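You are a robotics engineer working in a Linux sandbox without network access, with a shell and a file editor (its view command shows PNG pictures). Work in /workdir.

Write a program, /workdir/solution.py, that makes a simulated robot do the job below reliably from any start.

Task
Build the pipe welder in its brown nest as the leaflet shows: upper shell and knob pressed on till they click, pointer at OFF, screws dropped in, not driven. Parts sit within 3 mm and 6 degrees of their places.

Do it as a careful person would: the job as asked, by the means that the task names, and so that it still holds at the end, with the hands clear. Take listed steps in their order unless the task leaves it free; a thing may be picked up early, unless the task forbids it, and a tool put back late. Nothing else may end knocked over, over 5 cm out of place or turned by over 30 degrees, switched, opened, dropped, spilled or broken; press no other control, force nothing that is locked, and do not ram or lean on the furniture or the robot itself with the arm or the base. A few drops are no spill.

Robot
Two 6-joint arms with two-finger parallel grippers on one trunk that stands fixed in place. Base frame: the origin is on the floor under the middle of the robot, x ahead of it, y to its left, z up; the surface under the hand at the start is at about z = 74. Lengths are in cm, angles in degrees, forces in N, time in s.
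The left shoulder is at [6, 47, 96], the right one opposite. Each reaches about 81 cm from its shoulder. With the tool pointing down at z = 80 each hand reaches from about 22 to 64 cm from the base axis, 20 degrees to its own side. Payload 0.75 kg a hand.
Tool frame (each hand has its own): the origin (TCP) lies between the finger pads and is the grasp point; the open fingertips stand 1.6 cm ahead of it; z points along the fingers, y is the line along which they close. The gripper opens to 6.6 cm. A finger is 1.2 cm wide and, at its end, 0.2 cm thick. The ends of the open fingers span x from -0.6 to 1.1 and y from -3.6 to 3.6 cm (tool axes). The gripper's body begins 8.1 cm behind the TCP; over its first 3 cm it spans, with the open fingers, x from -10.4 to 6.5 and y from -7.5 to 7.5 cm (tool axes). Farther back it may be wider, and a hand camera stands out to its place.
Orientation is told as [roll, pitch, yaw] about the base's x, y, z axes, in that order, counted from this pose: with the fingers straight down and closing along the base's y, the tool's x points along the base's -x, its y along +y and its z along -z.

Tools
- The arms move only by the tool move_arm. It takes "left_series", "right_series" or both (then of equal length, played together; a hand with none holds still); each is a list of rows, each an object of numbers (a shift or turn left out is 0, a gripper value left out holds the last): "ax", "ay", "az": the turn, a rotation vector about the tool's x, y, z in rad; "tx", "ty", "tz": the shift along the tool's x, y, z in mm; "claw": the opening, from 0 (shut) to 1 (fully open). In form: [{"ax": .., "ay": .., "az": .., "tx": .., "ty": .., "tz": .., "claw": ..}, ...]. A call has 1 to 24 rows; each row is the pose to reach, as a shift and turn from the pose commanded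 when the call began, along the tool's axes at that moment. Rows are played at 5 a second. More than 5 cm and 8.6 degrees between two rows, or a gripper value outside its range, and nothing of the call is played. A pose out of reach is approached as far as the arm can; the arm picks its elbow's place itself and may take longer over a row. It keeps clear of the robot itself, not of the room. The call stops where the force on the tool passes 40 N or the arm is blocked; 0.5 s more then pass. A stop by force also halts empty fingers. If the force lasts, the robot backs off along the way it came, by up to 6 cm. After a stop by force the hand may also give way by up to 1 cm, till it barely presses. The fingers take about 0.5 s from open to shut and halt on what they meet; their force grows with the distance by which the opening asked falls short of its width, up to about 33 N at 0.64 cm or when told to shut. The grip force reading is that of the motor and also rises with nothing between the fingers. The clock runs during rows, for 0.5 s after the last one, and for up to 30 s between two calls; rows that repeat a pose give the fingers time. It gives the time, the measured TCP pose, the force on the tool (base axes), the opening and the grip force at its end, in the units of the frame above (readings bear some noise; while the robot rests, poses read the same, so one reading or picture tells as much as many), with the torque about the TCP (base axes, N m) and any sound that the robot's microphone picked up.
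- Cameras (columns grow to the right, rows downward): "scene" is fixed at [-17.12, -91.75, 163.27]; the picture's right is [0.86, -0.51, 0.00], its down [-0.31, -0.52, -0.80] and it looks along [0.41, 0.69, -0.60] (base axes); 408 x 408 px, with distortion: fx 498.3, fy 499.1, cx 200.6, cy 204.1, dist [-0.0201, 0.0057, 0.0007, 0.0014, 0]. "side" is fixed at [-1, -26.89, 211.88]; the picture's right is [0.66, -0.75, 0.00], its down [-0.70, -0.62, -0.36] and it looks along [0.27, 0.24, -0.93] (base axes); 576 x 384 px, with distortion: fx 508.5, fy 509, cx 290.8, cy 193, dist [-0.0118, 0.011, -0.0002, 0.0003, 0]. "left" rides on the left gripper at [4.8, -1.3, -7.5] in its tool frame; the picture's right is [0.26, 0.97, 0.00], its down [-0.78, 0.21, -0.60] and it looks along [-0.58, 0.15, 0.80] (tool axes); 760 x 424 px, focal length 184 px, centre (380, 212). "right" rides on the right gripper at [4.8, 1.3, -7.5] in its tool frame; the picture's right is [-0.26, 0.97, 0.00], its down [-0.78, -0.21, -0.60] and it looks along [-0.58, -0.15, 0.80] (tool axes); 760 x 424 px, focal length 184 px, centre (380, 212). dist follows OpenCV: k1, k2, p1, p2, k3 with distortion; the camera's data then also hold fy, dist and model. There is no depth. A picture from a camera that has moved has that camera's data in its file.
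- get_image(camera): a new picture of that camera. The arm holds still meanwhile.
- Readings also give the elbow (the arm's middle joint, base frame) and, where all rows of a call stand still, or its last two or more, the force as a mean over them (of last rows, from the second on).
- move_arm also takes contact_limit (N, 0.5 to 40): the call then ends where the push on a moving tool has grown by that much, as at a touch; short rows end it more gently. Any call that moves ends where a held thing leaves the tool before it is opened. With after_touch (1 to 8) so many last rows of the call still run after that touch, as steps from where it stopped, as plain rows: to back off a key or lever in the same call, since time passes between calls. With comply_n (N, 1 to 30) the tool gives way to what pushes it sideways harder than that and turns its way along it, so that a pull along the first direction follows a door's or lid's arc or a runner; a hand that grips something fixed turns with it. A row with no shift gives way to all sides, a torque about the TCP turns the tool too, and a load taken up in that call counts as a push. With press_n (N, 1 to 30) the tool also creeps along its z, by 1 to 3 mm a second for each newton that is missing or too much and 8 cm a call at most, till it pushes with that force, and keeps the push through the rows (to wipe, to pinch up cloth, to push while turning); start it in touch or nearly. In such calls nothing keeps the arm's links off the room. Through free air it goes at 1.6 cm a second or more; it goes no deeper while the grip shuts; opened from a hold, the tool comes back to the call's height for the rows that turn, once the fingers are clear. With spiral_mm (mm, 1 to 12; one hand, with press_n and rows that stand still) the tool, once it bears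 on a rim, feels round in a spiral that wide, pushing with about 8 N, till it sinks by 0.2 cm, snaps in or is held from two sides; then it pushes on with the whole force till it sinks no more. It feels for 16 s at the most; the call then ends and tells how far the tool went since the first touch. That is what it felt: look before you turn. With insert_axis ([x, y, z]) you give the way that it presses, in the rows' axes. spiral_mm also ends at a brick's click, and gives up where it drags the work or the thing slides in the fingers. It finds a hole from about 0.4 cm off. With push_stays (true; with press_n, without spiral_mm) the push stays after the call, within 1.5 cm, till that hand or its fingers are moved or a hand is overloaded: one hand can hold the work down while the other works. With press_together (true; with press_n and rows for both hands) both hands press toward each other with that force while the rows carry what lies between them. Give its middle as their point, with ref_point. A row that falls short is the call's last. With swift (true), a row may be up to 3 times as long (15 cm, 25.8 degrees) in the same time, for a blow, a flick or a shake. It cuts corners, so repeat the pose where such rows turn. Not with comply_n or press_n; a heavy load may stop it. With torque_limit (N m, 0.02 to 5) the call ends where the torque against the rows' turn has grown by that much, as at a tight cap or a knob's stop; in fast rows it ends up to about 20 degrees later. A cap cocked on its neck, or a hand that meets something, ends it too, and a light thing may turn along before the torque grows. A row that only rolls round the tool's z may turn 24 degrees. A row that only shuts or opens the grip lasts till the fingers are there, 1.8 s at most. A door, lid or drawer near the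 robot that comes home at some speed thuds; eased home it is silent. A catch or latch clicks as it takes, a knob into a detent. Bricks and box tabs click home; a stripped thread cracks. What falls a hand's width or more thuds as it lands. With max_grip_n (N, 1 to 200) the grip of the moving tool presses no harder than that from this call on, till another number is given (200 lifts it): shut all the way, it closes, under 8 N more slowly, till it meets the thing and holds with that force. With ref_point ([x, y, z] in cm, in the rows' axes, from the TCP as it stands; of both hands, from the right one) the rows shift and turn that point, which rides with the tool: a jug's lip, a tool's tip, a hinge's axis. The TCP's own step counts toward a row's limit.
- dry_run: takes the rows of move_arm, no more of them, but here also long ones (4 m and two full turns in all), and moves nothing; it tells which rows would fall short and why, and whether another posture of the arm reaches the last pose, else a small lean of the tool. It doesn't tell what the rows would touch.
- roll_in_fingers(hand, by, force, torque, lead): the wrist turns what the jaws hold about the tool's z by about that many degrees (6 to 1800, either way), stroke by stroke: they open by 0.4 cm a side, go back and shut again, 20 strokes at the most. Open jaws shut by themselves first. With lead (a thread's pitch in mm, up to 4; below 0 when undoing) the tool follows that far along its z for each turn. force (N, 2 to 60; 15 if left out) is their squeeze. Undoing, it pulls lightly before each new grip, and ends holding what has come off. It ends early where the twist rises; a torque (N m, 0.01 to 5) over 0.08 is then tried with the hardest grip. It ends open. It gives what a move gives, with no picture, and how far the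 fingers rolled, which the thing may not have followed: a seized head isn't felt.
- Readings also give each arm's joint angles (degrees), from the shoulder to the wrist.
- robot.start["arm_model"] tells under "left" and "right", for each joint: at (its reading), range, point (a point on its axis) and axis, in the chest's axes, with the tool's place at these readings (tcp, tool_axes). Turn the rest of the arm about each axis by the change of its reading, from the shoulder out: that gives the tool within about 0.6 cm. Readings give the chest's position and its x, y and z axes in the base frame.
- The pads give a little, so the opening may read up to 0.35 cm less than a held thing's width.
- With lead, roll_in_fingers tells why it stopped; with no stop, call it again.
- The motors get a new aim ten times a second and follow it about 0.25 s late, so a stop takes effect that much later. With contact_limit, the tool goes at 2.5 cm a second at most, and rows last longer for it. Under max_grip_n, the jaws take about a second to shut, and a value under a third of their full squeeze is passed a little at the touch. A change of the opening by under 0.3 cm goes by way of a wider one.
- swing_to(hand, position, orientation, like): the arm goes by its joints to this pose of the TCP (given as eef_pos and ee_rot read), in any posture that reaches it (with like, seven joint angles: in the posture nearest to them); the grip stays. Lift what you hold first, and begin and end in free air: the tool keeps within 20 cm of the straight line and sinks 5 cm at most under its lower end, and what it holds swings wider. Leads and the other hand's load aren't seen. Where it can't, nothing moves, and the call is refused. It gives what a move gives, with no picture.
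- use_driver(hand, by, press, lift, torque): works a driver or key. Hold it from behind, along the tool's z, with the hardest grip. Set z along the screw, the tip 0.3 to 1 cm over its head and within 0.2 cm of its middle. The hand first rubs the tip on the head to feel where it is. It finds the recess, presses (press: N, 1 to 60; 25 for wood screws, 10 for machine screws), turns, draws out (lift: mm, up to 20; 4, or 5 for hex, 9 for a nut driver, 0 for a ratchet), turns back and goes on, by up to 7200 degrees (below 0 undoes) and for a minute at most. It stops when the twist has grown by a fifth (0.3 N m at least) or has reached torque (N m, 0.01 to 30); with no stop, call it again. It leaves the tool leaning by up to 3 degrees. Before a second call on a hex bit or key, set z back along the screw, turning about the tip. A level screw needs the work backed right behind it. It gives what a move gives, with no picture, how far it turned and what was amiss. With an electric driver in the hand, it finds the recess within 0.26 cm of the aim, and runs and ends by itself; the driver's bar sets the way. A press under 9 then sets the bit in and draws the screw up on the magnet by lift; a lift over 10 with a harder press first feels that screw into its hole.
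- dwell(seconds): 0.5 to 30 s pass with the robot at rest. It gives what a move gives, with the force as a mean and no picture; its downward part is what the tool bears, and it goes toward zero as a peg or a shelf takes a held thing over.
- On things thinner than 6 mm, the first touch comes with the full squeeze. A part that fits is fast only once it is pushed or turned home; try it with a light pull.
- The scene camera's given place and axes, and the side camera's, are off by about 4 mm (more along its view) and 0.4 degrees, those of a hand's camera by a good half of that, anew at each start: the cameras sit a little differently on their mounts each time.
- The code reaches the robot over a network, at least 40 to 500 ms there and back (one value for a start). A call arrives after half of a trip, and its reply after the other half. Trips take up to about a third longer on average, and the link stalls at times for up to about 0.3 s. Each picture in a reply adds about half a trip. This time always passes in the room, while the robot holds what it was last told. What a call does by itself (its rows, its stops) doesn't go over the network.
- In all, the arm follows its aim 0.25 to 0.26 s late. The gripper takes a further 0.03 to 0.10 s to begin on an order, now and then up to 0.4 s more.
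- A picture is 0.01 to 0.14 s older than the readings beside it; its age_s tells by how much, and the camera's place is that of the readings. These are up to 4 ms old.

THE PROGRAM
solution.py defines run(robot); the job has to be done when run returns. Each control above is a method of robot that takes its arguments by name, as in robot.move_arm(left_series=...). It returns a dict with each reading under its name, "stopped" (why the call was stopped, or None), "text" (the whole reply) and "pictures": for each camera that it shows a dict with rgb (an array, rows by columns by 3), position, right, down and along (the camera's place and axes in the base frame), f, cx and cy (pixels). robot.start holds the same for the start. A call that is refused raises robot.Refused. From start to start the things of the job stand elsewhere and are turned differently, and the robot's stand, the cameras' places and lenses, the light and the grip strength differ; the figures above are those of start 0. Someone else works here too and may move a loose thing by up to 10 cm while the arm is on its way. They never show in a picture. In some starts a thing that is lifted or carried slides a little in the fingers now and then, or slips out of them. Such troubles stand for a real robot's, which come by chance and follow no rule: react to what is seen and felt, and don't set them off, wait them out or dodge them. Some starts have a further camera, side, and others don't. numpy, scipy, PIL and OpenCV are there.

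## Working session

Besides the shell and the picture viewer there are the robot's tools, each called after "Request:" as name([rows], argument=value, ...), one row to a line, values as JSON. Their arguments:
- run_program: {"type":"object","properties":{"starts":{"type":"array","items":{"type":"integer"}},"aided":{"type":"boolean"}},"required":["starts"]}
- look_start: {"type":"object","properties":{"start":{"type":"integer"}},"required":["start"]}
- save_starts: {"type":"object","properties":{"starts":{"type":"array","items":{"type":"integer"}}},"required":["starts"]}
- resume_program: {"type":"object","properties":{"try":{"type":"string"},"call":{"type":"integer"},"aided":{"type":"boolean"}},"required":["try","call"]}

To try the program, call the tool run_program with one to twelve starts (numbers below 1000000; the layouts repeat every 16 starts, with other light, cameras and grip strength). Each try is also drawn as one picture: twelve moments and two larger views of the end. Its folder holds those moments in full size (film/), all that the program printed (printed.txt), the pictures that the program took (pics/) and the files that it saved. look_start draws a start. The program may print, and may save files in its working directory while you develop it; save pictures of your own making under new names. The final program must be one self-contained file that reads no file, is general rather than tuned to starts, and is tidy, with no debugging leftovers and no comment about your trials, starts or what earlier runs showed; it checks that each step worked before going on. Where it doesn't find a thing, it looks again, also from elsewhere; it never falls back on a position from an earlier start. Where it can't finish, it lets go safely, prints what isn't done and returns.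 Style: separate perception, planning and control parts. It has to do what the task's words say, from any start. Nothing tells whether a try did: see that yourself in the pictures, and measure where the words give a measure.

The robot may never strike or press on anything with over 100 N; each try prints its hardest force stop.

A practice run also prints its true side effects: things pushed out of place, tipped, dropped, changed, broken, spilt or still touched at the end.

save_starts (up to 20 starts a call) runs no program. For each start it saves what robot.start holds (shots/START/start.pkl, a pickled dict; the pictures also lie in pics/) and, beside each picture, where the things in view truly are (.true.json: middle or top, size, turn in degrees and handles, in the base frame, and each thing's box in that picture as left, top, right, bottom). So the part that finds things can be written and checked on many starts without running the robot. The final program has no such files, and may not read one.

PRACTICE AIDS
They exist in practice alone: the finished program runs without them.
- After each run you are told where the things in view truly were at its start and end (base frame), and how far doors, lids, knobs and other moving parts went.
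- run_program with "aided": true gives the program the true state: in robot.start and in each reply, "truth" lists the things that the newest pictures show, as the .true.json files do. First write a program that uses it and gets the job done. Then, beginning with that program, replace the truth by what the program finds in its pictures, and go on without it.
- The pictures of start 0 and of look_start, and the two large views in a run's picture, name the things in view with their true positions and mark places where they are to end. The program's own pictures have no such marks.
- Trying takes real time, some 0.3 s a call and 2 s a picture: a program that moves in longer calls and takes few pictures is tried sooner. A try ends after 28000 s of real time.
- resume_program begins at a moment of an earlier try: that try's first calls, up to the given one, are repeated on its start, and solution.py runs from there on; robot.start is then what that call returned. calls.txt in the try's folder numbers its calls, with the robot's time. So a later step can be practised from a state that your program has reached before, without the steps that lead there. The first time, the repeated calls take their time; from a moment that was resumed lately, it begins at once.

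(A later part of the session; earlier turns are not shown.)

```bash
cd /workdir; cat src/a_geometry.py src/b_shapes.py
```

```text
"""Assembles the pipe welder in its nest, following the leaflet's thirteen steps.

Lengths are in cm and angles in degrees. Poses are 4 x 4 matrices. The file has five parts:
geometry, the shapes of the things, perception, arm control, and planning with the job itself.
"""
import itertools
import re

import cv2
import numpy as np
from scipy.optimize import linear_sum_assignment, linprog
from scipy.spatial.transform import Rotation

cv2.setNumThreads(1)

# ======================================================================================
# Geometry
# ======================================================================================

UP = np.array([0.0, 0.0, 1.0])


def pose(position=(0, 0, 0), rotation=None):
    matrix = np.eye(4)
    matrix[:3, 3] = position
    if rotation is not None:
        matrix[:3, :3] = rotation
    return matrix


def spin(vector):
    """The rotation matrix of a rotation vector in radians."""
    return cv2.Rodrigues(np.asarray(vector, float))[0]


def spin_vector(rotation):
    """The rotation vector, in radians, of a rotation matrix."""
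    return Rotation.from_matrix(rotation[:3, :3]).as_rotvec()


def turn(axis, degrees):
    """The pose that turns about the axis 'x', 'y' or 'z', or about a given direction."""
    direction = np.eye(3)["xyz".index(axis)] if isinstance(axis, str) else unit(axis)
    return pose(rotation=spin(direction * np.radians(degrees)))


def flat_pose(x, y, z, yaw=0.0):
    return pose((x, y, z)) @ turn("z", yaw)


def inverse(matrix):
    rotation = matrix[:3, :3].T
    return pose(-rotation @ matrix[:3, 3], rotation)


def apply(matrix, points):
    return np.asarray(points, float) @ matrix[:3, :3].T + matrix[:3, 3]


def unit(vectors):
    vectors = np.asarray(vectors, float)
    return vectors / np.maximum(np.linalg.norm(vectors, axis=-1, keepdims=True), 1e-12)


def length(vector):
    return float(np.linalg.norm(vector))


def nearest_rotation(matrix):
    left, _, right = np.linalg.svd(matrix)
    return left @ right


def angle_between(first, second):
    """The angle of the turn from one pose to another."""
    cosine = (np.trace(first[:3, :3].T @ second[:3, :3]) - 1) / 2
    return float(np.degrees(np.arccos(np.clip(cosine, -1, 1))))


def yaw_of(matrix):
    return float(np.degrees(np.arctan2(matrix[1, 0] - matrix[0, 1], matrix[0, 0] + matrix[1, 1])))


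def lean_of(matrix):
    """The angle between a pose's z axis and the vertical."""
    return float(np.degrees(np.arccos(np.clip(matrix[2, 2], -1, 1))))


def wrap(degrees, period=360.0):
    return (degrees + period / 2) % period - period / 2


def nudged(matrix, step):
    """A pose shifted by step[:3] and turned about its own origin by step[3:] (outer axes)."""
    return pose(matrix[:3, 3] + step[:3], spin(step[3:]) @ matrix[:3, :3])


def difference(first, second):
    """The step that nudges the first pose into the second."""
    return np.r_[second[:3, 3] - first[:3, 3], spin_vector(second[:3, :3] @ first[:3, :3].T)]


def shifted(matrix, shift):
    return pose(matrix[:3, 3] + shift, matrix[:3, :3])


def blend(first, second, share):
    return nudged(first, difference(first, second) * share)


def circle(x, y, radius, count=16):
    angles = np.arange(count) * 2 * np.pi / count
    return np.c_[x + radius * np.cos(angles), y + radius * np.sin(angles)]


def rectangle(x0, x1, y0, y1, corner=0.0):
    if not corner:
        return np.array([[x0, y0], [x1, y0], [x1, y1], [x0, y1]], float)
    centres = rectangle(x0 + corner, x1 - corner, y0 + corner, y1 - corner)
    angles = np.radians(180 + 90 * np.arange(4)[:, None] + np.linspace(0, 90, 4))
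    return (centres[:, None] + corner * np.stack([np.cos(angles), np.sin(angles)], -1)).reshape(-1, 2)


def cross2(a, b):
    return a[..., 0] * b[..., 1] - a[..., 1] * b[..., 0]


def inset(outline, distance):
    """A counter-clockwise outline moved inward by a distance."""
    ahead = unit(np.roll(outline, -1, 0) - outline)[:, ::-1] * [-1, 1]
    behind = np.roll(ahead, 1, 0)
    return outline + distance * (ahead + behind) / (1 + np.sum(ahead * behind, 1))[:, None]


def convex_pieces(outline):
    """Splits a counter-clockwise outline into triangles and convex quadrilaterals (as indices)."""
    left = list(range(len(outline)))
    pieces = []
    while len(left) > 2:
        for size, first in itertools.product((4, 3), range(len(left))):
            ear = [left[(first + k) % len(left)] for k in range(min(size, len(left)))]
            corners = outline[ear]
            sides = np.roll(corners, -1, 0) - corners
            others = outline[[k for k in left if k not in ear]]
            if (cross2(sides, np.roll(sides, -1, 0)) > -1e-9).all() and \
                    not (cross2(sides, others[:, None] - corners) > -1e-9).all(1).any():
                break
        pieces.append(ear + ear[-1:] * (4 - len(ear)))
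        left = [k for k in left if k not in ear[1:-1]]
    return pieces


class Solid:
    """Coloured flat faces, and the lines on them that may show as edges in a picture."""

    def __init__(self, faces, colours, lines):
        self.faces = np.asarray(faces, float).reshape(-1, 4, 3)
        self.colours = np.broadcast_to(np.asarray(colours, float), (len(self.faces), 3))
        self.lines = np.asarray(lines, float).reshape(-1, 2, 3)
        self.normals = unit(np.cross(self.faces[:, 2] - self.faces[:, 0], self.faces[:, 3] - self.faces[:, 1]))

    def __add__(self, other):
        return join([self, other])

    def moved(self, matrix):
        return Solid(apply(matrix, self.faces), self.colours, apply(matrix, self.lines))

    def at(self, x=0.0, y=0.0, z=0.0):
        return self.moved(pose((x, y, z)))

    def corners(self):
        return self.faces.reshape(-1, 3)

    def main_colours(self):
        """The colours that take up much of the faces."""
        areas = np.linalg.norm(np.cross(*(self.faces[:, 2:] - self.faces[:, :2]).swapaxes(0, 1)), axis=1)
        return [colour for colour in sorted(set(map(tuple, self.colours)))
                if areas[(self.colours == colour).all(1)].sum() > 0.025 * areas.sum()]

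    def skin(self, spacing):
        """Points all over the faces, about one for each cube of a given size."""
        points = []
        for face in self.faces:
            u, v = (np.linspace(0, 1, int(2 * length(face[k] - face[0]) / spacing) + 2) for k in (1, 3))
            u, v = u[:, None, None], v[:, None]
            points.append(((face[0] * (1 - u) + face[1] * u) * (1 - v) + (face[3] * (1 - u) + face[2] * u) * v).reshape(-1, 3))
        points = np.concatenate([self.corners()] + points)
        return points[np.unique(np.rint(points / spacing), axis=0, return_index=True)[1]]


def join(solids):
    return Solid(np.concatenate([s.faces for s in solids]), np.concatenate([s.colours for s in solids]),
                 np.concatenate([s.lines for s in solids]))


def loft(layers, colour, caps=True):
    """The solid through a stack of (outline, height) layers, listed from its foot up its outside."""
    rings = np.array([np.c_[outline, np.broadcast_to(z, len(outline))] for outline, z in layers])
    ahead = np.roll(rings, -1, 1)
    faces = [np.stack([rings[:-1], ahead[:-1], ahead[1:], rings[1:]], 2).reshape(-1, 4, 3)]
    lines = [np.stack([rings, ahead], 2).reshape(-1, 2, 3), np.stack([rings[:-1], rings[1:]], 2).reshape(-1, 2, 3)]
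    if caps:
        pieces = np.array(convex_pieces(rings[-1, :, :2]))
        faces += [rings[-1][pieces], rings[0][pieces[:, ::-1]]]
    return Solid(np.concatenate(faces), colour, np.concatenate(lines))


def prism(outline, z0, z1, colour):
    return loft([(outline, z0), (outline, z1)], colour)


def block(x0, x1, y0, y1, z0, z1, colour, corner=0.0):
    return prism(rectangle(x0, x1, y0, y1, corner), z0, z1, colour)


def lathe(profile, colour, count=16):
    """The round solid with a profile of (radius, height) points."""
    return loft([(circle(0, 0, radius, count), z) for radius, z in profile], colour)


def fence(outer, inner, z0, z1, colour):
    return loft([(outer, z0), (outer, z1), (inner, z1), (inner, z0)], colour, caps=False)


def decal(outline, z, colour):
    ring = np.c_[outline, np.full(len(outline), z + 0.004)]
    return Solid(ring[np.array(convex_pieces(outline))], colour, np.stack([ring, np.roll(ring, -1, 0)], 1))
# ======================================================================================
# Shapes: the fingers, the work station and the parts
# ======================================================================================

BLACK, DARK, WHITE, GREY = (35, 35, 37), (46, 46, 47), (245, 244, 240), (185, 186, 184)
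BROWN, BENCH, STEEL = (142, 99, 79), (140, 160, 144), (195, 195, 195)
YELLOW, RED, GREEN = (248, 208, 35), (185, 65, 66), (65, 155, 90)
ORANGE, BLUE, BRASS = (230, 148, 70), (82, 122, 195), (192, 165, 92)

TIP_Z = 1.6
TIP_X = 0.35
FINGER_SIDE = np.array([
    (-0.13, 1.585, 0.2), (-2.66, -5.35, 2.3), (-2.6, -7.05, 2.73), (1.87, -7.05, 2.73), (1.92, -5.92, 2.69),
    (2.384, -5.675, 2.69), (2.663, -5.291, 2.69), (2.73, -4.82, 2.69), (2.567, -4.374, 2.69), (2.15, -3.93, 2.6),
    (1.86, -3.53, 2.48), (0.84, 1.605, 0.2)])


def fingers(gap):
    """Both fingers in the tool's frame. They taper, so that their tips stand closest together."""
    side, outer = FINGER_SIDE[:, :2], gap / 2 + FINGER_SIDE[:, 2]
    inner = gap / 2 + 0.102 * (TIP_Z - side[:, 1])
    pair = loft([(side, -outer), (side, -inner)], BLACK) + loft([(side, inner), (side, outer)], BLACK)
    return pair.moved(turn("x", 90))


BENCH_Z = 74.0
NEST = (-17.5, 17.5, -7.5, 7.5, 1.0)
RACK = (-10.5, 10.5, 11.7, 15.32, 0.4)
TRAY = (21.0, 40.0, 0.5, 17.52, 0.6)
REST = (-40.0, -21.0, 0.5, 7.52, 0.6)
PINS = [(3.41, 5.97), (9.81, 4.95), (11.01, 0.51), (5.98, -3.2), (0.76, -3.2), (3.5, -5.92)]


def plate(bounds, colour, screw_colour):
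    x0, x1, y0, y1, top = bounds
    edge = rectangle(x0, x1, y0, y1)
    layers = [(0.14, 0), (0.042, 0.042), (0, 0.14), (0, top - 0.14), (0.042, top - 0.042), (0.14, top)]
    heads = [decal(circle(x, y, 0.4, 10), top + 0.05, screw_colour)
             for x in (x0 + 0.8, x1 - 0.8) for y in (y0 + 0.8, y1 - 0.8)]
    return join([loft([(inset(edge, depth), z) for depth, z in layers], colour)] + heads)


def station_shape():
    """The fixed plates. Their frame lies on the bench under the nest: x along it, y toward the rack."""
    pin = lathe([(0.4, 1.0), (0.4, 1.78), (0.23, 2.11)], GREY, 10)
    holder = lathe([(0.6, 0.6), (0.6, 1.5)], (205, 205, 202), 12)
    return join([plate(NEST, BROWN, STEEL), plate(RACK, BROWN, STEEL), plate(REST, BROWN, STEEL),
                 plate(TRAY, (217, 220, 218), (130, 130, 130)),
                 decal(rectangle(-4.52, -0.98, 0.79, 4.83), 1.07, WHITE),
                 block(-12.5, -10.5, 1.61, 4.0, 1.0, 2.05, WHITE), block(-36.7, -34.7, 2.8, 5.2, 0.6, 1.63, WHITE),
                 block(-8.25, 8.25, 12.82, 14.23, 0.4, 1.68, BROWN),
                 block(34.75, 35.25, 12.44, 15.96, 0.6, 1.36, (170, 170, 170))]
                + [pin.at(x, y) for x, y in PINS] + [holder.at(x, 3.5) for x in (23.6, 28.2)])


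STATION = station_shape()
PLATES = join([block(*bounds[:4], 0, bounds[4], colour) for bounds, colour in (
    (NEST, BROWN), (RACK, BROWN), (REST, BROWN), (TRAY, (217, 220, 218)))])
BENCH_TOP = join([decal(rectangle(x0, x1, -19.8, 50), -0.01, colour) for x0, x1, colour in (
    (-70, 43, BENCH), (43, 43.8, (60, 50, 40)), (43.8, 50, (179, 159, 124)))])
LEAFLET_SLOPE = 63.5
LEAFLET = block(-21, 21, 0, 29.7, -0.3, 0, WHITE).moved(turn("x", LEAFLET_SLOPE))
LEAFLET_ROOM = join([block(-21.7, 21.7, 0.48 * z - 0.7, 20, z, z + 1, WHITE) for z in range(28)])

SHELL_EDGE = np.array([(-7.04, 5.55), (-7.04, -4.62), (-6.64, -5.39), (-2.78, -5.51), (-2.65, -0.56), (-2.1, 0.45),
                       (-1.24, 0.98), (6.29, 0.97), (6.94, 1.25), (6.97, 3.66), (5.82, 4.42), (-1.8, 4.55),
                       (-2.64, 5.47)])
NOTCHES = {0: (1, 4.11, 1.51), 8: (1, 1.69, 3.28), 10: (0, 4.15, 2.56)}
SCREW_HOLES = [(-4.735, 4.935), (-5.17, 0.16), (-6.26, -4.875), (-3.362, -4.995), (5.24, 3.445)]
FLOOR = 0.3


def shell_wall(layers, notch_z):
    """A shell's wall through (inset, height) layers; its notches reach from the rim to notch_z."""
    points, notched = [], []
    for number, (start, end) in enumerate(zip(SHELL_EDGE, np.roll(SHELL_EDGE, -1, 0))):
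        points.append(start)
        notched.append([False])
        if number in NOTCHES:
            axis, *marks = NOTCHES[number]
            points += [start + (end - start) * (mark - start[axis]) / (end[axis] - start[axis]) for mark in marks]
            notched += [[False, True], [True, False]]
    repeats, cut = [len(marks) for marks in notched], np.concatenate(notched)
    return loft([(np.repeat(inset(np.array(points), depth), repeats, 0), np.where(cut & rim, notch_z, z))
                 for depth, z, rim in layers], YELLOW, caps=False)


def lower_shell_shape():
    top, hole = 1.89, (70, 45, 15)
    wall = shell_wall([(0.83, 0, False), (0.25, 0.25, False), (0, 0.83, False), (0, top, True), (0.24, top, True),
                       (0.24, 0.83, False), (0.42, 0.42, False), (0.83, FLOOR, False)], 1.2)
    boss = lathe([(0.365, FLOOR), (0.365, 1.86)], YELLOW, 12) + decal(circle(0, 0, 0.085, 6), 1.86, hole)
    sockets = [join([lathe([(0.485, FLOOR), (0.485, 0.79)], YELLOW), decal(circle(0, 0, 0.485), 0.79, colour),
                     decal(circle(0, 0, 0.3, 12), 0.794, YELLOW), decal(circle(0, 0, 0.24, 12), 0.798, hole)]
                    ).at(-3.92, y) for y, colour in ((2.15, RED), (3.48, GREEN))]
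    pockets = [fence(rectangle(*box), inset(rectangle(*box), 0.14), FLOOR, z, YELLOW) for box, z in (
        ((-6.13, -3.78, -3.95, -0.6), 1.09), ((-1.62, 0.34, 1.42, 3.98), 1.0), ((0.62, 1.78, 1.62, 3.78), 1.0))]
    ribs = [block(2.46, 4.24, 3.34, 3.64, FLOOR, 1.2, YELLOW), block(5.84, 6.14, 1.6, 3.39, FLOOR, 1.2, YELLOW)]
    post = prism(np.array([(-0.395, -1.84), (0.395, -1.84), (0.395, -1.1), (0.14, -1.1), (0.14, -1.63),
                           (-0.14, -1.63), (-0.14, -1.1), (-0.395, -1.1)]), FLOOR, 1.49, YELLOW)
    posts = [post.moved(flat_pose(-5.98, 2.81, 0, yaw)) for yaw in (0, 180)]
    return join([wall, decal(inset(SHELL_EDGE, 0.83), FLOOR - 0.004, YELLOW)] + sockets + pockets + ribs + posts
                + [boss.at(x, y) for x, y in SCREW_HOLES])


def upper_shell_shape():
    top, radius, hole = 1.91, 0.79, (60, 35, 12)
    rounding = [(inset(SHELL_EDGE, radius * (1 - np.cos(angle))), top - radius * (1 - np.sin(angle)))
                for angle in np.radians([0, 30, 60, 90])]
    return join([shell_wall([(0, 0, True), (0, top - radius, False)], 0.62), loft(rounding, YELLOW, caps=False),
                 decal(inset(SHELL_EDGE, radius), top - 0.004, YELLOW),
                 decal(rectangle(-0.72, 3.86, 1.05, 2.63), top + 0.01, (95, 93, 90)),
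                 decal(circle(-4.955, -2.78, 0.37, 12), top, hole)]
                + [decal(circle(*SCREW_HOLES[number], 0.185, 10), top, hole) for number in (1, 4)]
                + [lathe([(0.362, 1.2), (0.362, top + 0.01)], YELLOW, 12).at(*SCREW_HOLES[number])
                   for number in (0, 2, 3)])


def heater_shape():
    half = [(1.6, 2.59), (-3.22, 2.59), (-8.0, 1.29), (-8.49, 0.69)]
    flange = prism(rectangle(-3.48, -0.05, -2.68, 2.68, 0.44), 6.48, 7.53, DARK).moved(turn("y", 90))
    return join([prism(np.array(half + [(x, -y) for x, y in half[::-1]]), 1.0, 2.56, STEEL), flange,
                 block(1.6, 6.48, -2.69, 2.69, 0, 3.48, (115, 142, 162)),
                 block(7.17, 7.84, -1.59, 1.59, 3.36, 3.51, STEEL),
                 block(7.53, 8.28, -1.2, 1.2, 1.1, 2.6, DARK), block(8.28, 8.53, -1.66, 1.66, 0.6, 2.99, DARK)]
                + [decal(circle(x, 0, 0.453, 12), 2.56, (65, 68, 67)) for x in (-7.31, -4.11, -0.72)]
                + [decal(rectangle(x - 0.076, x + 0.076, -1.48, 1.48), 3.48, (65, 85, 100)) for x in (4.1, 5.1, 6.1)])


def thermostat_shape():
    return join([block(-0.99, 0.99, -1.48, 1.48, 0, 0.26, STEEL), block(-0.95, 0.95, -1.43, 0.25, 0.26, 1.45, STEEL),
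                 lathe([(0.3, 1.45), (0.3, 4.03), (0.2, 4.2)], BRASS, 12).at(0, -0.49),
                 lathe([(0.51, 0.26), (0.51, 1.39)], WHITE, 12).at(0, 0.915)]
                + [block(-0.92, 0.92, 0.66, 1.17, z - 0.04, z, (195, 140, 102)) for z in (0.68, 1.08)])


def necked_shape(back):
    """The body, neck and flange that the rocker switch and the mains inlet share."""
    return join([block(0, 0.85, -0.94, 0.94, 0, 1.29, DARK), block(0.85, 1.25, -0.757, 0.757, 0, 1.29, DARK),
                 block(1.25, 1.48, -1.036, 1.036, 0, 1.5, DARK)]).at(back)


def inlet_shape():
    rings = [decal(circle(-0.7, y, radius, 12), 0.75 + 0.004 * layer, colour).moved(turn("y", 90))
             for y in (-0.404, 0.404)
             for layer, (radius, colour) in enumerate([(0.358, (130, 130, 130)), (0.248, DARK), (0.117, BRASS)])]
    return join([necked_shape(-0.73)] + rings)


def indicator_shape(colour):
    return lathe([(0.12, 0), (0.21, 0.17), (0.21, 0.55), (0.333, 0.55), (0.333, 0.73), (0.21, 0.73), (0.21, 2.72),
                  (0.12, 2.89)], colour, 12)


SHAPES = {
    "lower shell": lower_shell_shape(),
    "red indicator": indicator_shape(RED),
    "green indicator": indicator_shape(GREEN),
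    "lamp keeper": join([block(-0.6, 0.6, -1.3, 1.3, 0, 1.19, DARK, 0.21)]
                        + [decal(circle(0, y, 0.267, 12), 1.19, (18, 18, 18)) for y in (-0.67, 0.67)]),
    "mica shield": block(-0.094, 0.094, -1.58, 1.58, 0, 2.79, (198, 182, 140)),
    "dial thermostat": thermostat_shape(),
    "shaft bush": fence(circle(0, 0, 0.7, 20), circle(0, 0, 0.335, 20), 0, 1.19, ORANGE),
    "terminal block": join([block(-0.786, 0.786, -1.09, 1.09, 0, 1.98, WHITE)]
                           + [decal(circle(x, y, 0.234, 10), 1.98, BRASS) for x in (-0.4, 0.4) for y in (-0.55, 0.55)]),
    "blue capacitor": block(-0.38, 0.38, -0.88, 0.88, 0, 1.96, BLUE)
    + decal(rectangle(-0.2, 0.2, -0.61, 0.61), 1.96, (62, 92, 162)),
    "rocker switch": necked_shape(-0.9) + block(0.58, 0.92, -0.74, 0.74, 0.05, 1.24, RED),
    "mains inlet": inlet_shape(),
    "heater unit": heater_shape(),
    "upper shell": upper_shell_shape(),
    "pointer knob": join([lathe([(1.3, 0), (1.3, 0.86), (1.22, 1.0)], DARK, 24),
                          block(-1.125, 1.125, -0.282, 0.282, 1.0, 1.6, DARK),
                          decal(rectangle(0.22, 1.1, -0.108, 0.108), 1.6, WHITE)]),
    "screw": lathe([(0.15, 0), (0.15, 2.5), (0.275, 2.5), (0.275, 2.62), (0.17, 2.72)], STEEL, 10),
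}


class Kind:
    """What the leaflet says of a part, and how it can be held.

    seat: its place in the lower shell's frame. entry: the height over the seat at which it begins to go in.
    turns: how many turns about its axis look alike. grips: the fingertips' middle, the direction in which
    they close (a yaw) and the width between them. spare: grips that serve only to set it down elsewhere.
    depth: how far the fingertips reach past a grip's point.
    home: its stand in the station's frame, if it has one. nose: the point that has to find the way in.
    slant: how far a part without a chamfer is tipped, so that one edge goes in first.
    drop: how far over its seat it may be let go. buttons: the points at which it is pressed till it clicks.
    """

    def __init__(self, shape, seat, entry, turns, grips, spare=(), home=None, nose=(0, 0, 0), slant=0.0, drop=0.0,
                 buttons=(), depth=0.0):
        self.shape, self.seat, self.entry, self.turns = SHAPES[shape], flat_pose(*seat), entry, turns
        self.grips, self.spare, self.slant, self.drop, self.buttons = grips, list(spare), slant, drop, buttons
        self.depth = depth
        self.home, self.nose = None if home is None else flat_pose(*home), np.array(nose, float)
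        self.low, self.high = self.shape.corners().min(0), self.shape.corners().max(0)
        self.middle = (self.low + self.high) / 2
        self.radius = length(self.high - self.low) / 2
        self.footprint = 0.6 * np.sort(self.high - self.low)[1:].prod()
        self.big, self.screw = self.radius > 4, shape == "screw"
        self.skin = self.shape.skin(0.5 if self.big else 0.2)
        self.colours = self.shape.main_colours()

    def alike(self):
        return [turn("z", 360 * k / self.turns) for k in range(self.turns)]

    def sides(self):
        """The ways in which the part can lie, upright first, each with how many turns then look alike."""
        if self.big:
            return [(pose(), 1)]
        yaws = {1: (0, 90, 180, 270), 2: (0, 90)}.get(self.turns, (0,))
        return ([(pose(), self.turns)] + [(turn("x", 90) @ turn("z", yaw), 1) for yaw in yaws]
                + [(turn("x", 180), self.turns)])


ROUND = 24
SHELL_IN_NEST = flat_pose(8.245, 0.0, 1.04)
STEM_GRIP = [((0, 0, 1.95), 0, 0.42)]
KINDS = {
    "lower shell": Kind("lower shell", (0, 0, 0), 0.9, 1,
                        [((-0.2, 2.74, 1.0), 90, 3.55), ((-4.86, -1.6, 1.0), 0, 4.37)]),
    "red indicator": Kind("red indicator", (-3.92, 2.15, 0), 0.79, ROUND, STEM_GRIP, home=(28.2, 3.5, 0.8), drop=0.2),
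    "green indicator": Kind("green indicator", (-3.92, 3.48, 0), 0.79, ROUND, STEM_GRIP, home=(23.6, 3.5, 0.8), drop=0.2),
    "lamp keeper": Kind("lamp keeper", (-3.92, 2.815, 0.83), 2.0, 2, [((0, 0, 0.45), 0, 1.2)],
                        [((0, 0, 0.5), 90, 2.6)], drop=0.4),
    "mica shield": Kind("mica shield", (-5.98, 2.81, FLOOR), 1.12, 2, [((0, 0, 1.9), 0, 0.19)],
                        [((0, 0, 1.6), 90, 3.16)], home=(34.95, 14.2, 0.6), slant=2.5, drop=0.1),
    "dial thermostat": Kind("dial thermostat", (-4.955, -2.275, FLOOR), 0.76, 1, [((0, -0.5, 0.95), 0, 1.9)],
                            [((0, -0.49, 2.6), yaw, 0.6) for yaw in range(0, 180, 30)], slant=2.5),
    "shaft bush": Kind("shaft bush", (-4.955, -2.765, 1.8), 2.65, ROUND, [((0, 0, 0.45), 0, 1.4)], drop=1.2),
    "terminal block": Kind("terminal block", (-0.64, 2.7, FLOOR), 0.65, 2,
                           [((0, 0, 1.05), 0, 1.58), ((0, 0, 1.5), 90, 2.18)], slant=3),
    "blue capacitor": Kind("blue capacitor", (1.2, 2.7, FLOOR), 0.67, 2,
                           [((0, 0, 1.3), 90, 1.76), ((0, 0, 1.45), 0, 0.76)], slant=4),
    "rocker switch": Kind("rocker switch", (3.42, 4.22, 1.2, 90), 0.66, 1,
                          [((-0.45, 0, 0.8), 90, 1.88), ((-0.15, 0, 0.8), 0, 1.82)]),
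    "mains inlet": Kind("mains inlet", (6.5, 2.485, 1.2), 0.66, 1,
                        [((0.01, 0, 0.6), 0, 1.48), ((-0.3, 0, 0.8), 90, 1.88)]),
    "heater unit": Kind("heater unit", (-15.0, 2.81, 0.03), 1.26, 1, [((2.6, 0, 1.7), 90, 5.38)], nose=(8.4, 0, 0.6)),
    "upper shell": Kind("upper shell", (0, 0, 1.89), 1.0, 1,
                        [((-0.3, 2.74, 0.45), 90, 3.55), ((-4.86, -1.6, 0.45), 0, 4.37)], nose=(-2.5, 0.5, 0), drop=0.15,
                        buttons=[(-3.3, 1.8, 1.91), (0.5, 3.2, 1.91), (-4.9, -1.0, 1.91), (-5.2, 3.0, 1.91)]),
    "pointer knob": Kind("pointer knob", (-4.955, -2.775, 3.85), 0.65, 1, [((0, 0, 1.1), 90, 0.56)]
                         + [((0, 0, 0.35), yaw, 2.6) for yaw in (0, 45, 90, 135)], buttons=[(0, 0, 1.6)]),
}
KINDS.update({"screw %d" % (number + 1): Kind("screw", hole + (1.86,), 1.95, ROUND, [((0, 0, 2.56), 0, 0.55)],
                                              home=(3.5 * (number - 2), 13.52, 0.4), drop=0.5, depth=0.55)
              for number, hole in enumerate(SCREW_HOLES)})
```

```bash
cd /workdir; cat src/c_vision.py src/d_scene.py src/da_station.py
```

```text
# ======================================================================================
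# Perception: pictures, and fitting shapes to them
# ======================================================================================


class View:
    """A picture and the pose of its camera (x to the right, y down, z along the view)."""

    def __init__(self, picture, camera=None):
        self.rgb = picture["rgb"]
        self.focal = np.array([picture["f"], picture.get("fy", picture["f"])], float)
        self.centre = np.array([picture["cx"], picture["cy"]], float) - PIXEL_ORIGIN
        axes = nearest_rotation(np.array([picture["right"], picture["down"], picture["along"]]).T)
        self.camera = pose(picture["position"], axes) if camera is None else camera
        self.size = np.array(self.rgb.shape[1::-1])
        self.hidden = np.zeros(self.rgb.shape[:2], np.uint8)
        self.gain = np.ones(3)
        self._smooth = None

    @property
    def eye(self):
        return self.camera[:3, 3]

    def local(self, points):
        return (np.asarray(points, float) - self.eye) @ self.camera[:3, :3]

    def project(self, points):
        local = self.local(points)
        return local[..., :2] / np.maximum(local[..., 2:], 0.3) * self.focal + self.centre

    def pixels(self):
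        return np.stack(np.meshgrid(*map(np.arange, self.size)), -1)

    def rays(self, pixels):
        """Directions through pixels, scaled to unit depth."""
        flat = (np.asarray(pixels, float) - self.centre) / self.focal
        return flat @ self.camera[:3, :2].T + self.camera[:3, 2]

    def mask(self, solid, margin):
        """The pixels that a solid takes up, and a margin of pixels round them."""
        mask = np.zeros_like(self.hidden)
        for face in np.clip(self.project(solid.faces), -4000, 4000):
            cv2.fillConvexPoly(mask, np.rint(face * 8).astype(np.int32), 1, cv2.LINE_8, 3)
        return cv2.dilate(mask, np.ones((2 * margin + 1, 2 * margin + 1), np.uint8))

    def cover(self, solid, margin):
        self.hidden = self.hidden | self.mask(solid, margin)

    def on_level(self, pixels, z):
        rays = self.rays(pixels)
        return self.eye + rays * ((z - self.eye[2]) / np.minimum(rays[..., 2], -1e-3))[..., None]

    def usable(self, pixels, margin=2):
        """Which pixels lie in the picture and aren't covered by the fingers."""
        inside = ((pixels >= margin) & (pixels <= self.size - 1 - margin)).all(-1)
        whole = np.clip(np.rint(pixels), 0, self.size - 1).astype(int)
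        return inside & (self.hidden[whole[..., 1], whole[..., 0]] == 0)

    def colours(self, pixels):
        if self._smooth is None:
            self._smooth = cv2.GaussianBlur(self.rgb.astype(np.float32), (0, 0), 0.6)
        flat = pixels.reshape(-1, 2).astype(np.float32)
        padded = np.zeros((-(-max(len(flat), 1) // 256) * 256, 2), np.float32)
        padded[:len(flat)] = flat
        found = cv2.remap(self._smooth, padded.reshape(-1, 256, 2), None, cv2.INTER_LINEAR,
                          borderMode=cv2.BORDER_REPLICATE)
        return found.reshape(-1, 3)[:len(flat)].reshape(pixels.shape[:-1] + (3,)) / self.gain


PIXEL_ORIGIN = 0.5


def cast(solid, eye, rays):
    """For each ray from the eye, the first face of a solid that it meets (or -1) and how far along."""
    corners = solid.faces - eye
    levels = np.einsum("fk,fk->f", corners[:, 0], solid.normals)
    front = np.flatnonzero(levels < -1e-9)
    faces, depths = np.full(len(rays), -1), np.full(len(rays), np.inf)
    if not len(front) or not len(rays):
        return faces, depths
    corners = corners[front]
    walls = np.cross(np.roll(corners, -1, 1), corners).astype(np.float32)
    rays32 = rays.astype(np.float32)
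    inside = rays32 @ walls[:, 0].T >= 0
    for side in (1, 2, 3):
        inside &= rays32 @ walls[:, side].T >= 0
    ray, face = np.nonzero(inside)
    face = front[face]
    depth = levels[face] / np.minimum(np.einsum("nk,nk->n", rays[ray], solid.normals[face]), -1e-9)
    order = np.argsort(-depth)
    faces[ray[order]], depths[ray[order]] = face[order], depth[order]
    return faces, depths


def shaded(solid, faces):
    """The colours of faces as lit from above."""
    return solid.colours[faces] * (0.55 + 0.45 * solid.normals[faces, 2:])


def sample_lines(view, lines, spacing):
    """Evenly spaced points on the lines in a picture: each one's line, its share of that, and its normal."""
    local = view.local(lines)
    low, high = -view.centre / view.focal, (view.size - view.centre) / view.focal
    margins = np.concatenate([local[..., :2] - low * local[..., 2:], high * local[..., 2:] - local[..., :2],
                              local[..., 2:] - 1.0], 2)
    crossings = margins[:, 0] / (margins[:, 0] - margins[:, 1] + 1e-12)
    shares = np.c_[np.where(margins[:, 0] < 0, crossings, 0).max(1), np.where(margins[:, 1] < 0, crossings, 1).min(1)]
    seen = (shares[:, 1] > shares[:, 0]) & (margins.max(1) > 0).all(1)
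    ends = lines[:, :1] + (lines[:, 1:] - lines[:, :1]) * np.clip(shares, 0, 1)[..., None]
    pixels, depths = view.project(ends), view.local(ends)[..., 2]
    spans = np.linalg.norm(pixels[:, 1] - pixels[:, 0], axis=1) * seen / spacing
    marks = np.r_[0, np.cumsum(spans)]
    stops = np.arange(0.5, marks[-1])
    line = np.searchsorted(marks, stops) - 1
    edge = 0.1 / (1 + spans[line])
    along = np.clip((stops - marks[line]) / spans[line], edge, 1 - edge)
    along = along * depths[line, 0] / (along * depths[line, 0] + (1 - along) * depths[line, 1])
    normals = unit(pixels[line, 1] - pixels[line, 0])[:, ::-1] * [1, -1]
    return line, shares[line, 0] + along * (shares[line, 1] - shares[line, 0]), normals


class Outline:
    """Points on the edges of a solid that show in a view, with the contrast expected across each."""

    def __init__(self, view, solid, place, others=None, spacing=3.0, rim_only=False):
        lines = apply(place, solid.lines)
        line, share, normals = sample_lines(view, lines, spacing)
        points = lines[line, 0] + (lines[line, 1] - lines[line, 0]) * share[:, None]
        pixels = view.project(points)
        keep = view.usable(pixels)
        normals, points, pixels = normals[keep], points[keep], pixels[keep]

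        world = solid.moved(place) if others is None else solid.moved(place) + others
        sides = pixels + np.array([-0.03, 0.03])[:, None, None] * normals
        faces, depths = (a.reshape(2, -1) for a in cast(world, view.eye, view.rays(sides.reshape(-1, 2))))
        depth = view.local(points)[:, 2]
        own = (faces >= 0) & (faces < len(solid.faces)) & (np.abs(depths - depth) < 0.06 + 0.002 * depth)
        depths = np.minimum(depths, 1e3)
        step = np.abs(depths[0] - depths[1]) > 0.12
        crease = np.einsum("nk,nk->n", *world.normals[faces]) < 0.8
        painted = np.abs(world.colours[faces[0]] - world.colours[faces[1]]).max(1) > 1
        keep = own.any(0) & (depths.min(0) > depth - 0.06 - 0.002 * depth) & (step | crease | painted)
        if rim_only:
            keep &= (faces < 0).any(0)
        shades = shaded(world, faces) * np.where(step & ~painted & (depths > depths[::-1]), 0.8, 1.0)[..., None]

        self.points = apply(inverse(place), points[keep])
        self.normals = normals[keep]
        self.shades = shades[:, keep]
        self.open = faces[:, keep] < 0

    def __len__(self):
        return len(self.points)

    def slopes(self, view, place, offsets):
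        """How strongly the picture changes as expected across each point, at offsets along its normal."""
        pixels = view.project(apply(place, self.points))
        along = self.normals[:, ::-1] * [1, -1]
        grid = pixels[:, None] + self.normals[:, None] * np.r_[offsets[0] - 0.5, offsets + 0.5][:, None]
        profile = sum(view.colours(grid + k * along[:, None]) for k in (-1, 0, 1)) / 3
        change = np.diff(profile, axis=1)
        contrast = self.shades[1] - self.shades[0]
        known = ~self.open.any(0) & (np.linalg.norm(contrast, axis=1) > 8)
        directed = np.einsum("nok,nk->no", change, unit(contrast))
        plain = np.linalg.norm(change, axis=2)
        slopes = np.where(known[:, None], np.maximum(directed, 0.3 * plain), plain)
        usable = view.usable(grid, 0)
        return pixels, slopes * (usable[:, 1:] & usable[:, :-1])

    def matches(self, view, place, reach):
        """Up to three edges in the picture near each point: their places along its normal, and strengths."""
        offsets = np.arange(-reach - 1.0, reach + 1.5)
        pixels, slopes = self.slopes(view, place, offsets)
        before, middle, after = slopes[:, :-2], slopes[:, 1:-1], slopes[:, 2:]
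        peaks = np.where((middle >= before) & (middle > after) & (before > 0) & (after > 0), middle, 0)
        finer = offsets[1:-1] + 0.5 * (after - before) / np.maximum(2 * middle - before - after, 1e-6)
        best = np.argsort(-peaks, axis=1)[:, :3]
        strengths = np.take_along_axis(peaks, best, 1)
        places = np.clip(np.take_along_axis(finer, best, 1), -reach - 1, reach + 1)
        return np.einsum("nk,nk->n", pixels, self.normals)[:, None] + places, strengths


def pick_matches(levels, places, strengths, tolerance):
    """For each point, the miss to its likeliest edge and the weight that this deserves."""
    misses = places - levels[:, None]
    worth = strengths ** 2 / (strengths ** 2 + WEAK_EDGE ** 2)
    worth = worth * np.sqrt(strengths / np.maximum(strengths.max(1, keepdims=True), 1e-6))
    weights = worth / (1 + (misses / tolerance) ** 2) ** 2
    best = weights.argmax(1)[:, None]
    return np.take_along_axis(misses, best, 1)[:, 0], np.take_along_axis(weights, best, 1)[:, 0]


WEAK_EDGE = 7.0
EDGE_NOISE = 2.5


def level_gradients(view, points, normals, pivot):
    """How the pixels of points move along their normals when their body is nudged about a pivot."""
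    local = view.local(points)
    scaled = normals * view.focal / local[:, 2:]
    by_shift = np.c_[scaled, -np.einsum("nk,nk->n", scaled, local[:, :2] / local[:, 2:])] @ view.camera[:3, :3].T
    return np.c_[by_shift, np.cross(points - pivot, by_shift)]


def belief(shift, turning, axes=None):
    """The information matrix of a pose known to within a shift and a turn (one value or three each)."""
    spreads = np.r_[np.broadcast_to(shift, 3), np.radians(np.broadcast_to(turning, 3))]
    frame = np.kron(np.eye(2), np.eye(3) if axes is None else axes[:3, :3])
    return frame @ np.diag(spreads ** -2.0) @ frame.T


def carried(information, lever):
    """The information about a nudge, restated for a pivot that lies a lever away from the old one."""
    carry = np.eye(6)
    carry[:3, 3:] = np.cross(np.eye(3), lever)
    return carry.T @ information @ carry


class Fit:
    """A solid's pose as fitted to some views. support is the share of its edges that the pictures bear out."""

    def __init__(self, views, solid, start, prior, others=None, reaches=(5, 3, 2), spacing=3.0, expected=None,
                 rim_only=False):
        expected = start if expected is None else expected
        self.place, self.information, self.support, self.count = start, prior, 0.0, 0
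        for number, reach in enumerate(reaches):
            if number == 0 or reaches[number - 1] > 3:
                self.outlines = [(view, Outline(view, solid, self.place, others, spacing, rim_only)) for view in views]
            seen = [(view, outline) + outline.matches(view, self.place, reach)
                    for view, outline in self.outlines if len(outline) > 5]
            if not seen:
                return
            for tolerance in np.geomspace(reach, max(0.8, reach / 3), 5):
                misses, weights, gradients = map(np.concatenate, zip(*[self._pulls(*item, tolerance) for item in seen]))
                weighted = gradients.T * weights / EDGE_NOISE ** 2
                self.information = weighted @ gradients + prior
                pull = weighted @ misses + prior @ difference(self.place, expected)
                self.place = nudged(self.place, np.linalg.solve(self.information, pull))
        self.weights, self.support, self.count = weights, float(weights.mean()), len(weights)

    def _pulls(self, view, outline, places, strengths, tolerance):
        points = apply(self.place, outline.points)
        levels = np.einsum("nk,nk->n", view.project(points), outline.normals)
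        return pick_matches(levels, places, strengths, tolerance) + (
            level_gradients(view, points, outline.normals, self.place[:3, 3]),)


def slide(view, solid, place, reach, others=None, spacing=4.0):
    """Shifts a pose across the view, by up to reach pixels, to where its edges match the picture best."""
    outline = Outline(view, solid, place, others, spacing)
    if len(outline) < 6:
        return place, 0.0
    span = int(reach * 1.42) + 2
    _, slopes = outline.slopes(view, place, np.arange(-span, span + 0.5))
    worth = slopes ** 2 / (slopes ** 2 + (2 * WEAK_EDGE) ** 2)
    worth = cv2.blur(cv2.dilate(worth.astype(np.float32), np.ones((1, 3))), (3, 1))
    steps = np.arange(-reach, reach + 0.5, 1.5)
    shifts = np.stack(np.meshgrid(steps, steps), -1).reshape(-1, 2)
    columns = np.rint(outline.normals @ shifts.T).astype(int) + span
    scores = np.take_along_axis(worth, columns, 1).mean(0)
    middle = apply(place, outline.points).mean(0)
    pixel = view.project(middle)
    old, new = unit(view.rays(np.array([pixel, pixel + shifts[scores.argmax()]])))
    return shifted(place, (new - old) * length(middle - view.eye)), float(scores.max())


class Relief:
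    """The height and the colour of everything on the bench, on a grid in the station's frame."""

    CELL = 0.1
    CORNER = np.array([-62.0, -32.0])
    SIZE = (1240, 760)

    def __init__(self, station, solids):
        self.station, self.to_station = station, inverse(station)
        solid = join(solids).moved(self.to_station)
        self.tops, self.colours = np.r_[0, solid.faces[..., 2].max(1).clip(0)], np.r_[[(0, 0, 0)], solid.colours]
        self.faces = np.zeros(self.SIZE[::-1], np.uint16)
        cells = np.rint((solid.faces[..., :2] - self.CORNER) / self.CELL * 8).astype(np.int32)
        for face in np.argsort(self.tops[1:]):
            cv2.fillConvexPoly(self.faces, cells[face], int(face + 1), cv2.LINE_8, 3)
        self.heights = self.tops.astype(np.float32)[self.faces]
        self._grown = {}

    def picture(self, view):
        """The colours that a view should show (black where they aren't known), and where it shows side walls."""
        lens = np.array([[view.focal[0], 0, view.centre[0]], [0, view.focal[1], view.centre[1]], [0, 0, 1]])
        seen, levels = np.zeros(view.hidden.shape, np.uint16), np.zeros(view.hidden.shape, np.float32)
        for level in np.arange(0, min(self.tops.max(), 6.0), 0.2):
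            plane = np.c_[self.station[:3, :2] * self.CELL, apply(self.station, np.r_[self.CORNER, level]) - view.eye]
            faces = cv2.warpPerspective(self.faces, lens @ view.camera[:3, :3].T @ plane, tuple(map(int, view.size)),
                                        flags=cv2.INTER_NEAREST)
            hit = (self.tops > level - 0.05)[faces]
            seen[hit], levels[hit] = faces[hit], level
        seen[view.rays(view.pixels())[..., 2] > -0.2] = 0
        return self.colours.astype(np.float32)[seen], self.tops[seen] > levels + 0.18

    def height(self, points, margin):
        """The greatest height within a margin round each point, and the points' own heights."""
        if margin not in self._grown:
            size = 2 * int(round(margin / self.CELL)) + 1
            disc = cv2.getStructuringElement(cv2.MORPH_ELLIPSE if margin < 1 else cv2.MORPH_RECT, (size, size))
            self._grown[margin] = cv2.dilate(self.heights, disc)
        local = apply(self.to_station, points)
        cells = np.clip(np.rint((local[:, :2] - self.CORNER) / self.CELL).astype(int), 0, np.array(self.SIZE) - 1)
        return self._grown[margin][cells[:, 1], cells[:, 0]], local[:, 2]

    def room(self, points, margin):
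        """How far some points could sink before one of them met something."""
        below, own = self.height(points, margin)
        return float((own - below).min())


def settle(kind, place, ground, bias=(0, 0, 0)):
    """The pose in which a part comes to rest on the ground: flat, or tipped over a step.

    bias shifts its centre of weight.
    """
    for step in range(3):
        points, centre = apply(place, kind.skin), apply(place, kind.middle)
        below, own = ground.height(points, 0.0)
        if np.ptp(below) < 0.1 and step == 0:
            return shifted(place, (below - own).max() * UP)
        near = below - own > (below - own).max() - 1.2
        levers = (points[near] - centre - bias)[:, :2]
        limit = 0.1 if kind.big else 0.22
        lift, *slope = linprog([1, 0, 0], -np.c_[np.ones(len(levers)), levers], (own - below)[near],
                               bounds=[(None, None), (-limit, limit), (-limit, limit)]).x
        pivot = centre + bias
        place = pose(pivot + lift * UP, spin([slope[1], -slope[0], 0])) @ pose(-pivot) @ place
        if length(slope) < 0.03:
            break
    return place


class Scene:
    """Where the station and the parts are, as far as that is known."""

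    def __init__(self, station):
        self.station = station
        self.leaflet = station @ flat_pose(-2, 18, 0)
        self.places = {name: station @ kind.home for name, kind in KINDS.items() if kind.home is not None}
        self.seated = []

    def shell(self):
        return self.places["lower shell"] if "lower shell" in self.seated else self.station @ SHELL_IN_NEST

    def seat(self, name):
        return (self.station @ SHELL_IN_NEST if name == "lower shell" else self.shell()) @ KINDS[name].seat

    def seat_part(self, name, place=None):
        """Notes a part as seated. If its place was measured, all that is built moves with it."""
        self.places[name] = self.seat(name)
        self.seated += [] if name in self.seated else [name]
        if place is not None:
            self.places.update({other: place @ inverse(KINDS[name].seat) @ KINDS[other].seat for other in self.seated})

    def loose(self):
        """The parts that lie about, or whose places aren't known."""
        return [name for name, kind in KINDS.items() if name not in self.seated and not self.at_home(name)]

    def at_home(self, name):
        home = KINDS[name].home
        return home is not None and name in self.places and length((self.station @ home - self.places[name])[:3, 3]) < 0.6

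    def middle(self, name):
        return apply(self.places[name], KINDS[name].middle)

    def solids(self, without=(), near=None, radius=12.0):
        return [KINDS[name].shape.moved(place) for name, place in self.places.items() if name not in without
                and (near is None or length(self.middle(name) - near) < radius + KINDS[name].radius)]

    def backdrop(self, without=(), near=None, radius=6.0):
        """What may stand before or behind a part."""
        return join([(BENCH_TOP + STATION).moved(self.station)] + self.solids(without, near, radius))

    def relief(self, without=()):
        return Relief(self.station, [STATION.moved(self.station), LEAFLET_ROOM.moved(self.leaflet)]
                      + self.solids(without))


def find_station(pictures):
    """The station's pose, roughly, from the brown plates in some pictures, and how well they match (0 to 1)."""
    cell, corner = 0.5, np.array([-10.0, -100.0])
    grid = np.stack(np.meshgrid(np.arange(240), np.arange(400)), -1) * cell + corner
    points = np.concatenate([grid, np.full(grid.shape[:2] + (1,), BENCH_Z + 0.8)], 2)
    total, count = 0.0, 1e-3
    for view in map(View, pictures):
        pixels = view.project(points)
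        colours, seen = view.colours(pixels), view.usable(pixels) & (view.local(points)[..., 2] > 1)
        seen &= colours.max(2) > 45
        redness = (colours[..., 0] - colours[..., 1]) / (colours.sum(2) + 20)
        total, count = total + seen * np.clip((redness - 0.09) / 0.05, -1, 1), count + seen
    brown = (total / count).astype(np.float32)
    best = (-1.0, None)
    for yaw in np.arange(-120, -59, 1.5):
        local = apply(turn("z", -yaw), points[:201, :121] - points[100, 60])
        inside, near = (np.any([(local[..., 0] > x0 - rim) & (local[..., 0] < x1 + rim) & (local[..., 1] > y0 - rim)
                                & (local[..., 1] < y1 + rim) for x0, x1, y0, y1, _ in (NEST, RACK, REST)], 0)
                        for rim in (0.0, 3.0))
        pattern = inside / inside.sum() - (near & ~inside) / (near & ~inside).sum()
        _, score, _, (column, row) = cv2.minMaxLoc(cv2.matchTemplate(brown, pattern.astype(np.float32), cv2.TM_CCORR))
        best = max(best, (score / 2, flat_pose(*grid[row + 100, column + 60], BENCH_Z, yaw)), key=lambda item: item[0])
    return best[::-1]


def find_leaflet(views, station):
    """The pose of the leaflet behind the station, from its bright rim in some views."""
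    rim = [((x, 0.3), (x, -0.9)) for x in np.linspace(-19, 19, 12)]
    rim += [((side * 20.6, y), (side * 22.0, y)) for side in (-1, 1) for y in (1, 3, 5, 8)]
    rim = apply(turn("x", LEAFLET_SLOPE), np.concatenate([rim, np.zeros((len(rim), 2, 1))], 2))

    def best(xs, ys, yaws):
        places = np.array([station @ flat_pose(x, y, 0, yaw) for x, y, yaw in itertools.product(xs, ys, yaws)])
        points = np.einsum("pij,nkj->pnki", places[:, :3, :3], rim) + places[:, None, None, :3, 3]
        total, count = 0.0, 1.0
        for view in views:
            pixels = view.project(points)
            seen = (view.usable(pixels) & (view.local(points)[..., 2] > 3)).all(2)
            levels = np.log(view.colours(pixels).min(3) + 20)
            total, count = total + seen * np.clip(4 * (levels[..., 0] - levels[..., 1]), -1, 1), count + seen
        return inverse(station) @ places[(total / count).mean(1).argmax()]

    rough = best(np.arange(-14, 8.1, 1.1), np.arange(17, 30, 0.8), np.arange(-21, 22, 3))
    steps = np.linspace(-1, 1, 7)
    return station @ best(rough[0, 3] + 1.2 * steps, rough[1, 3] + 0.9 * steps, yaw_of(rough) + 3 * steps)
```

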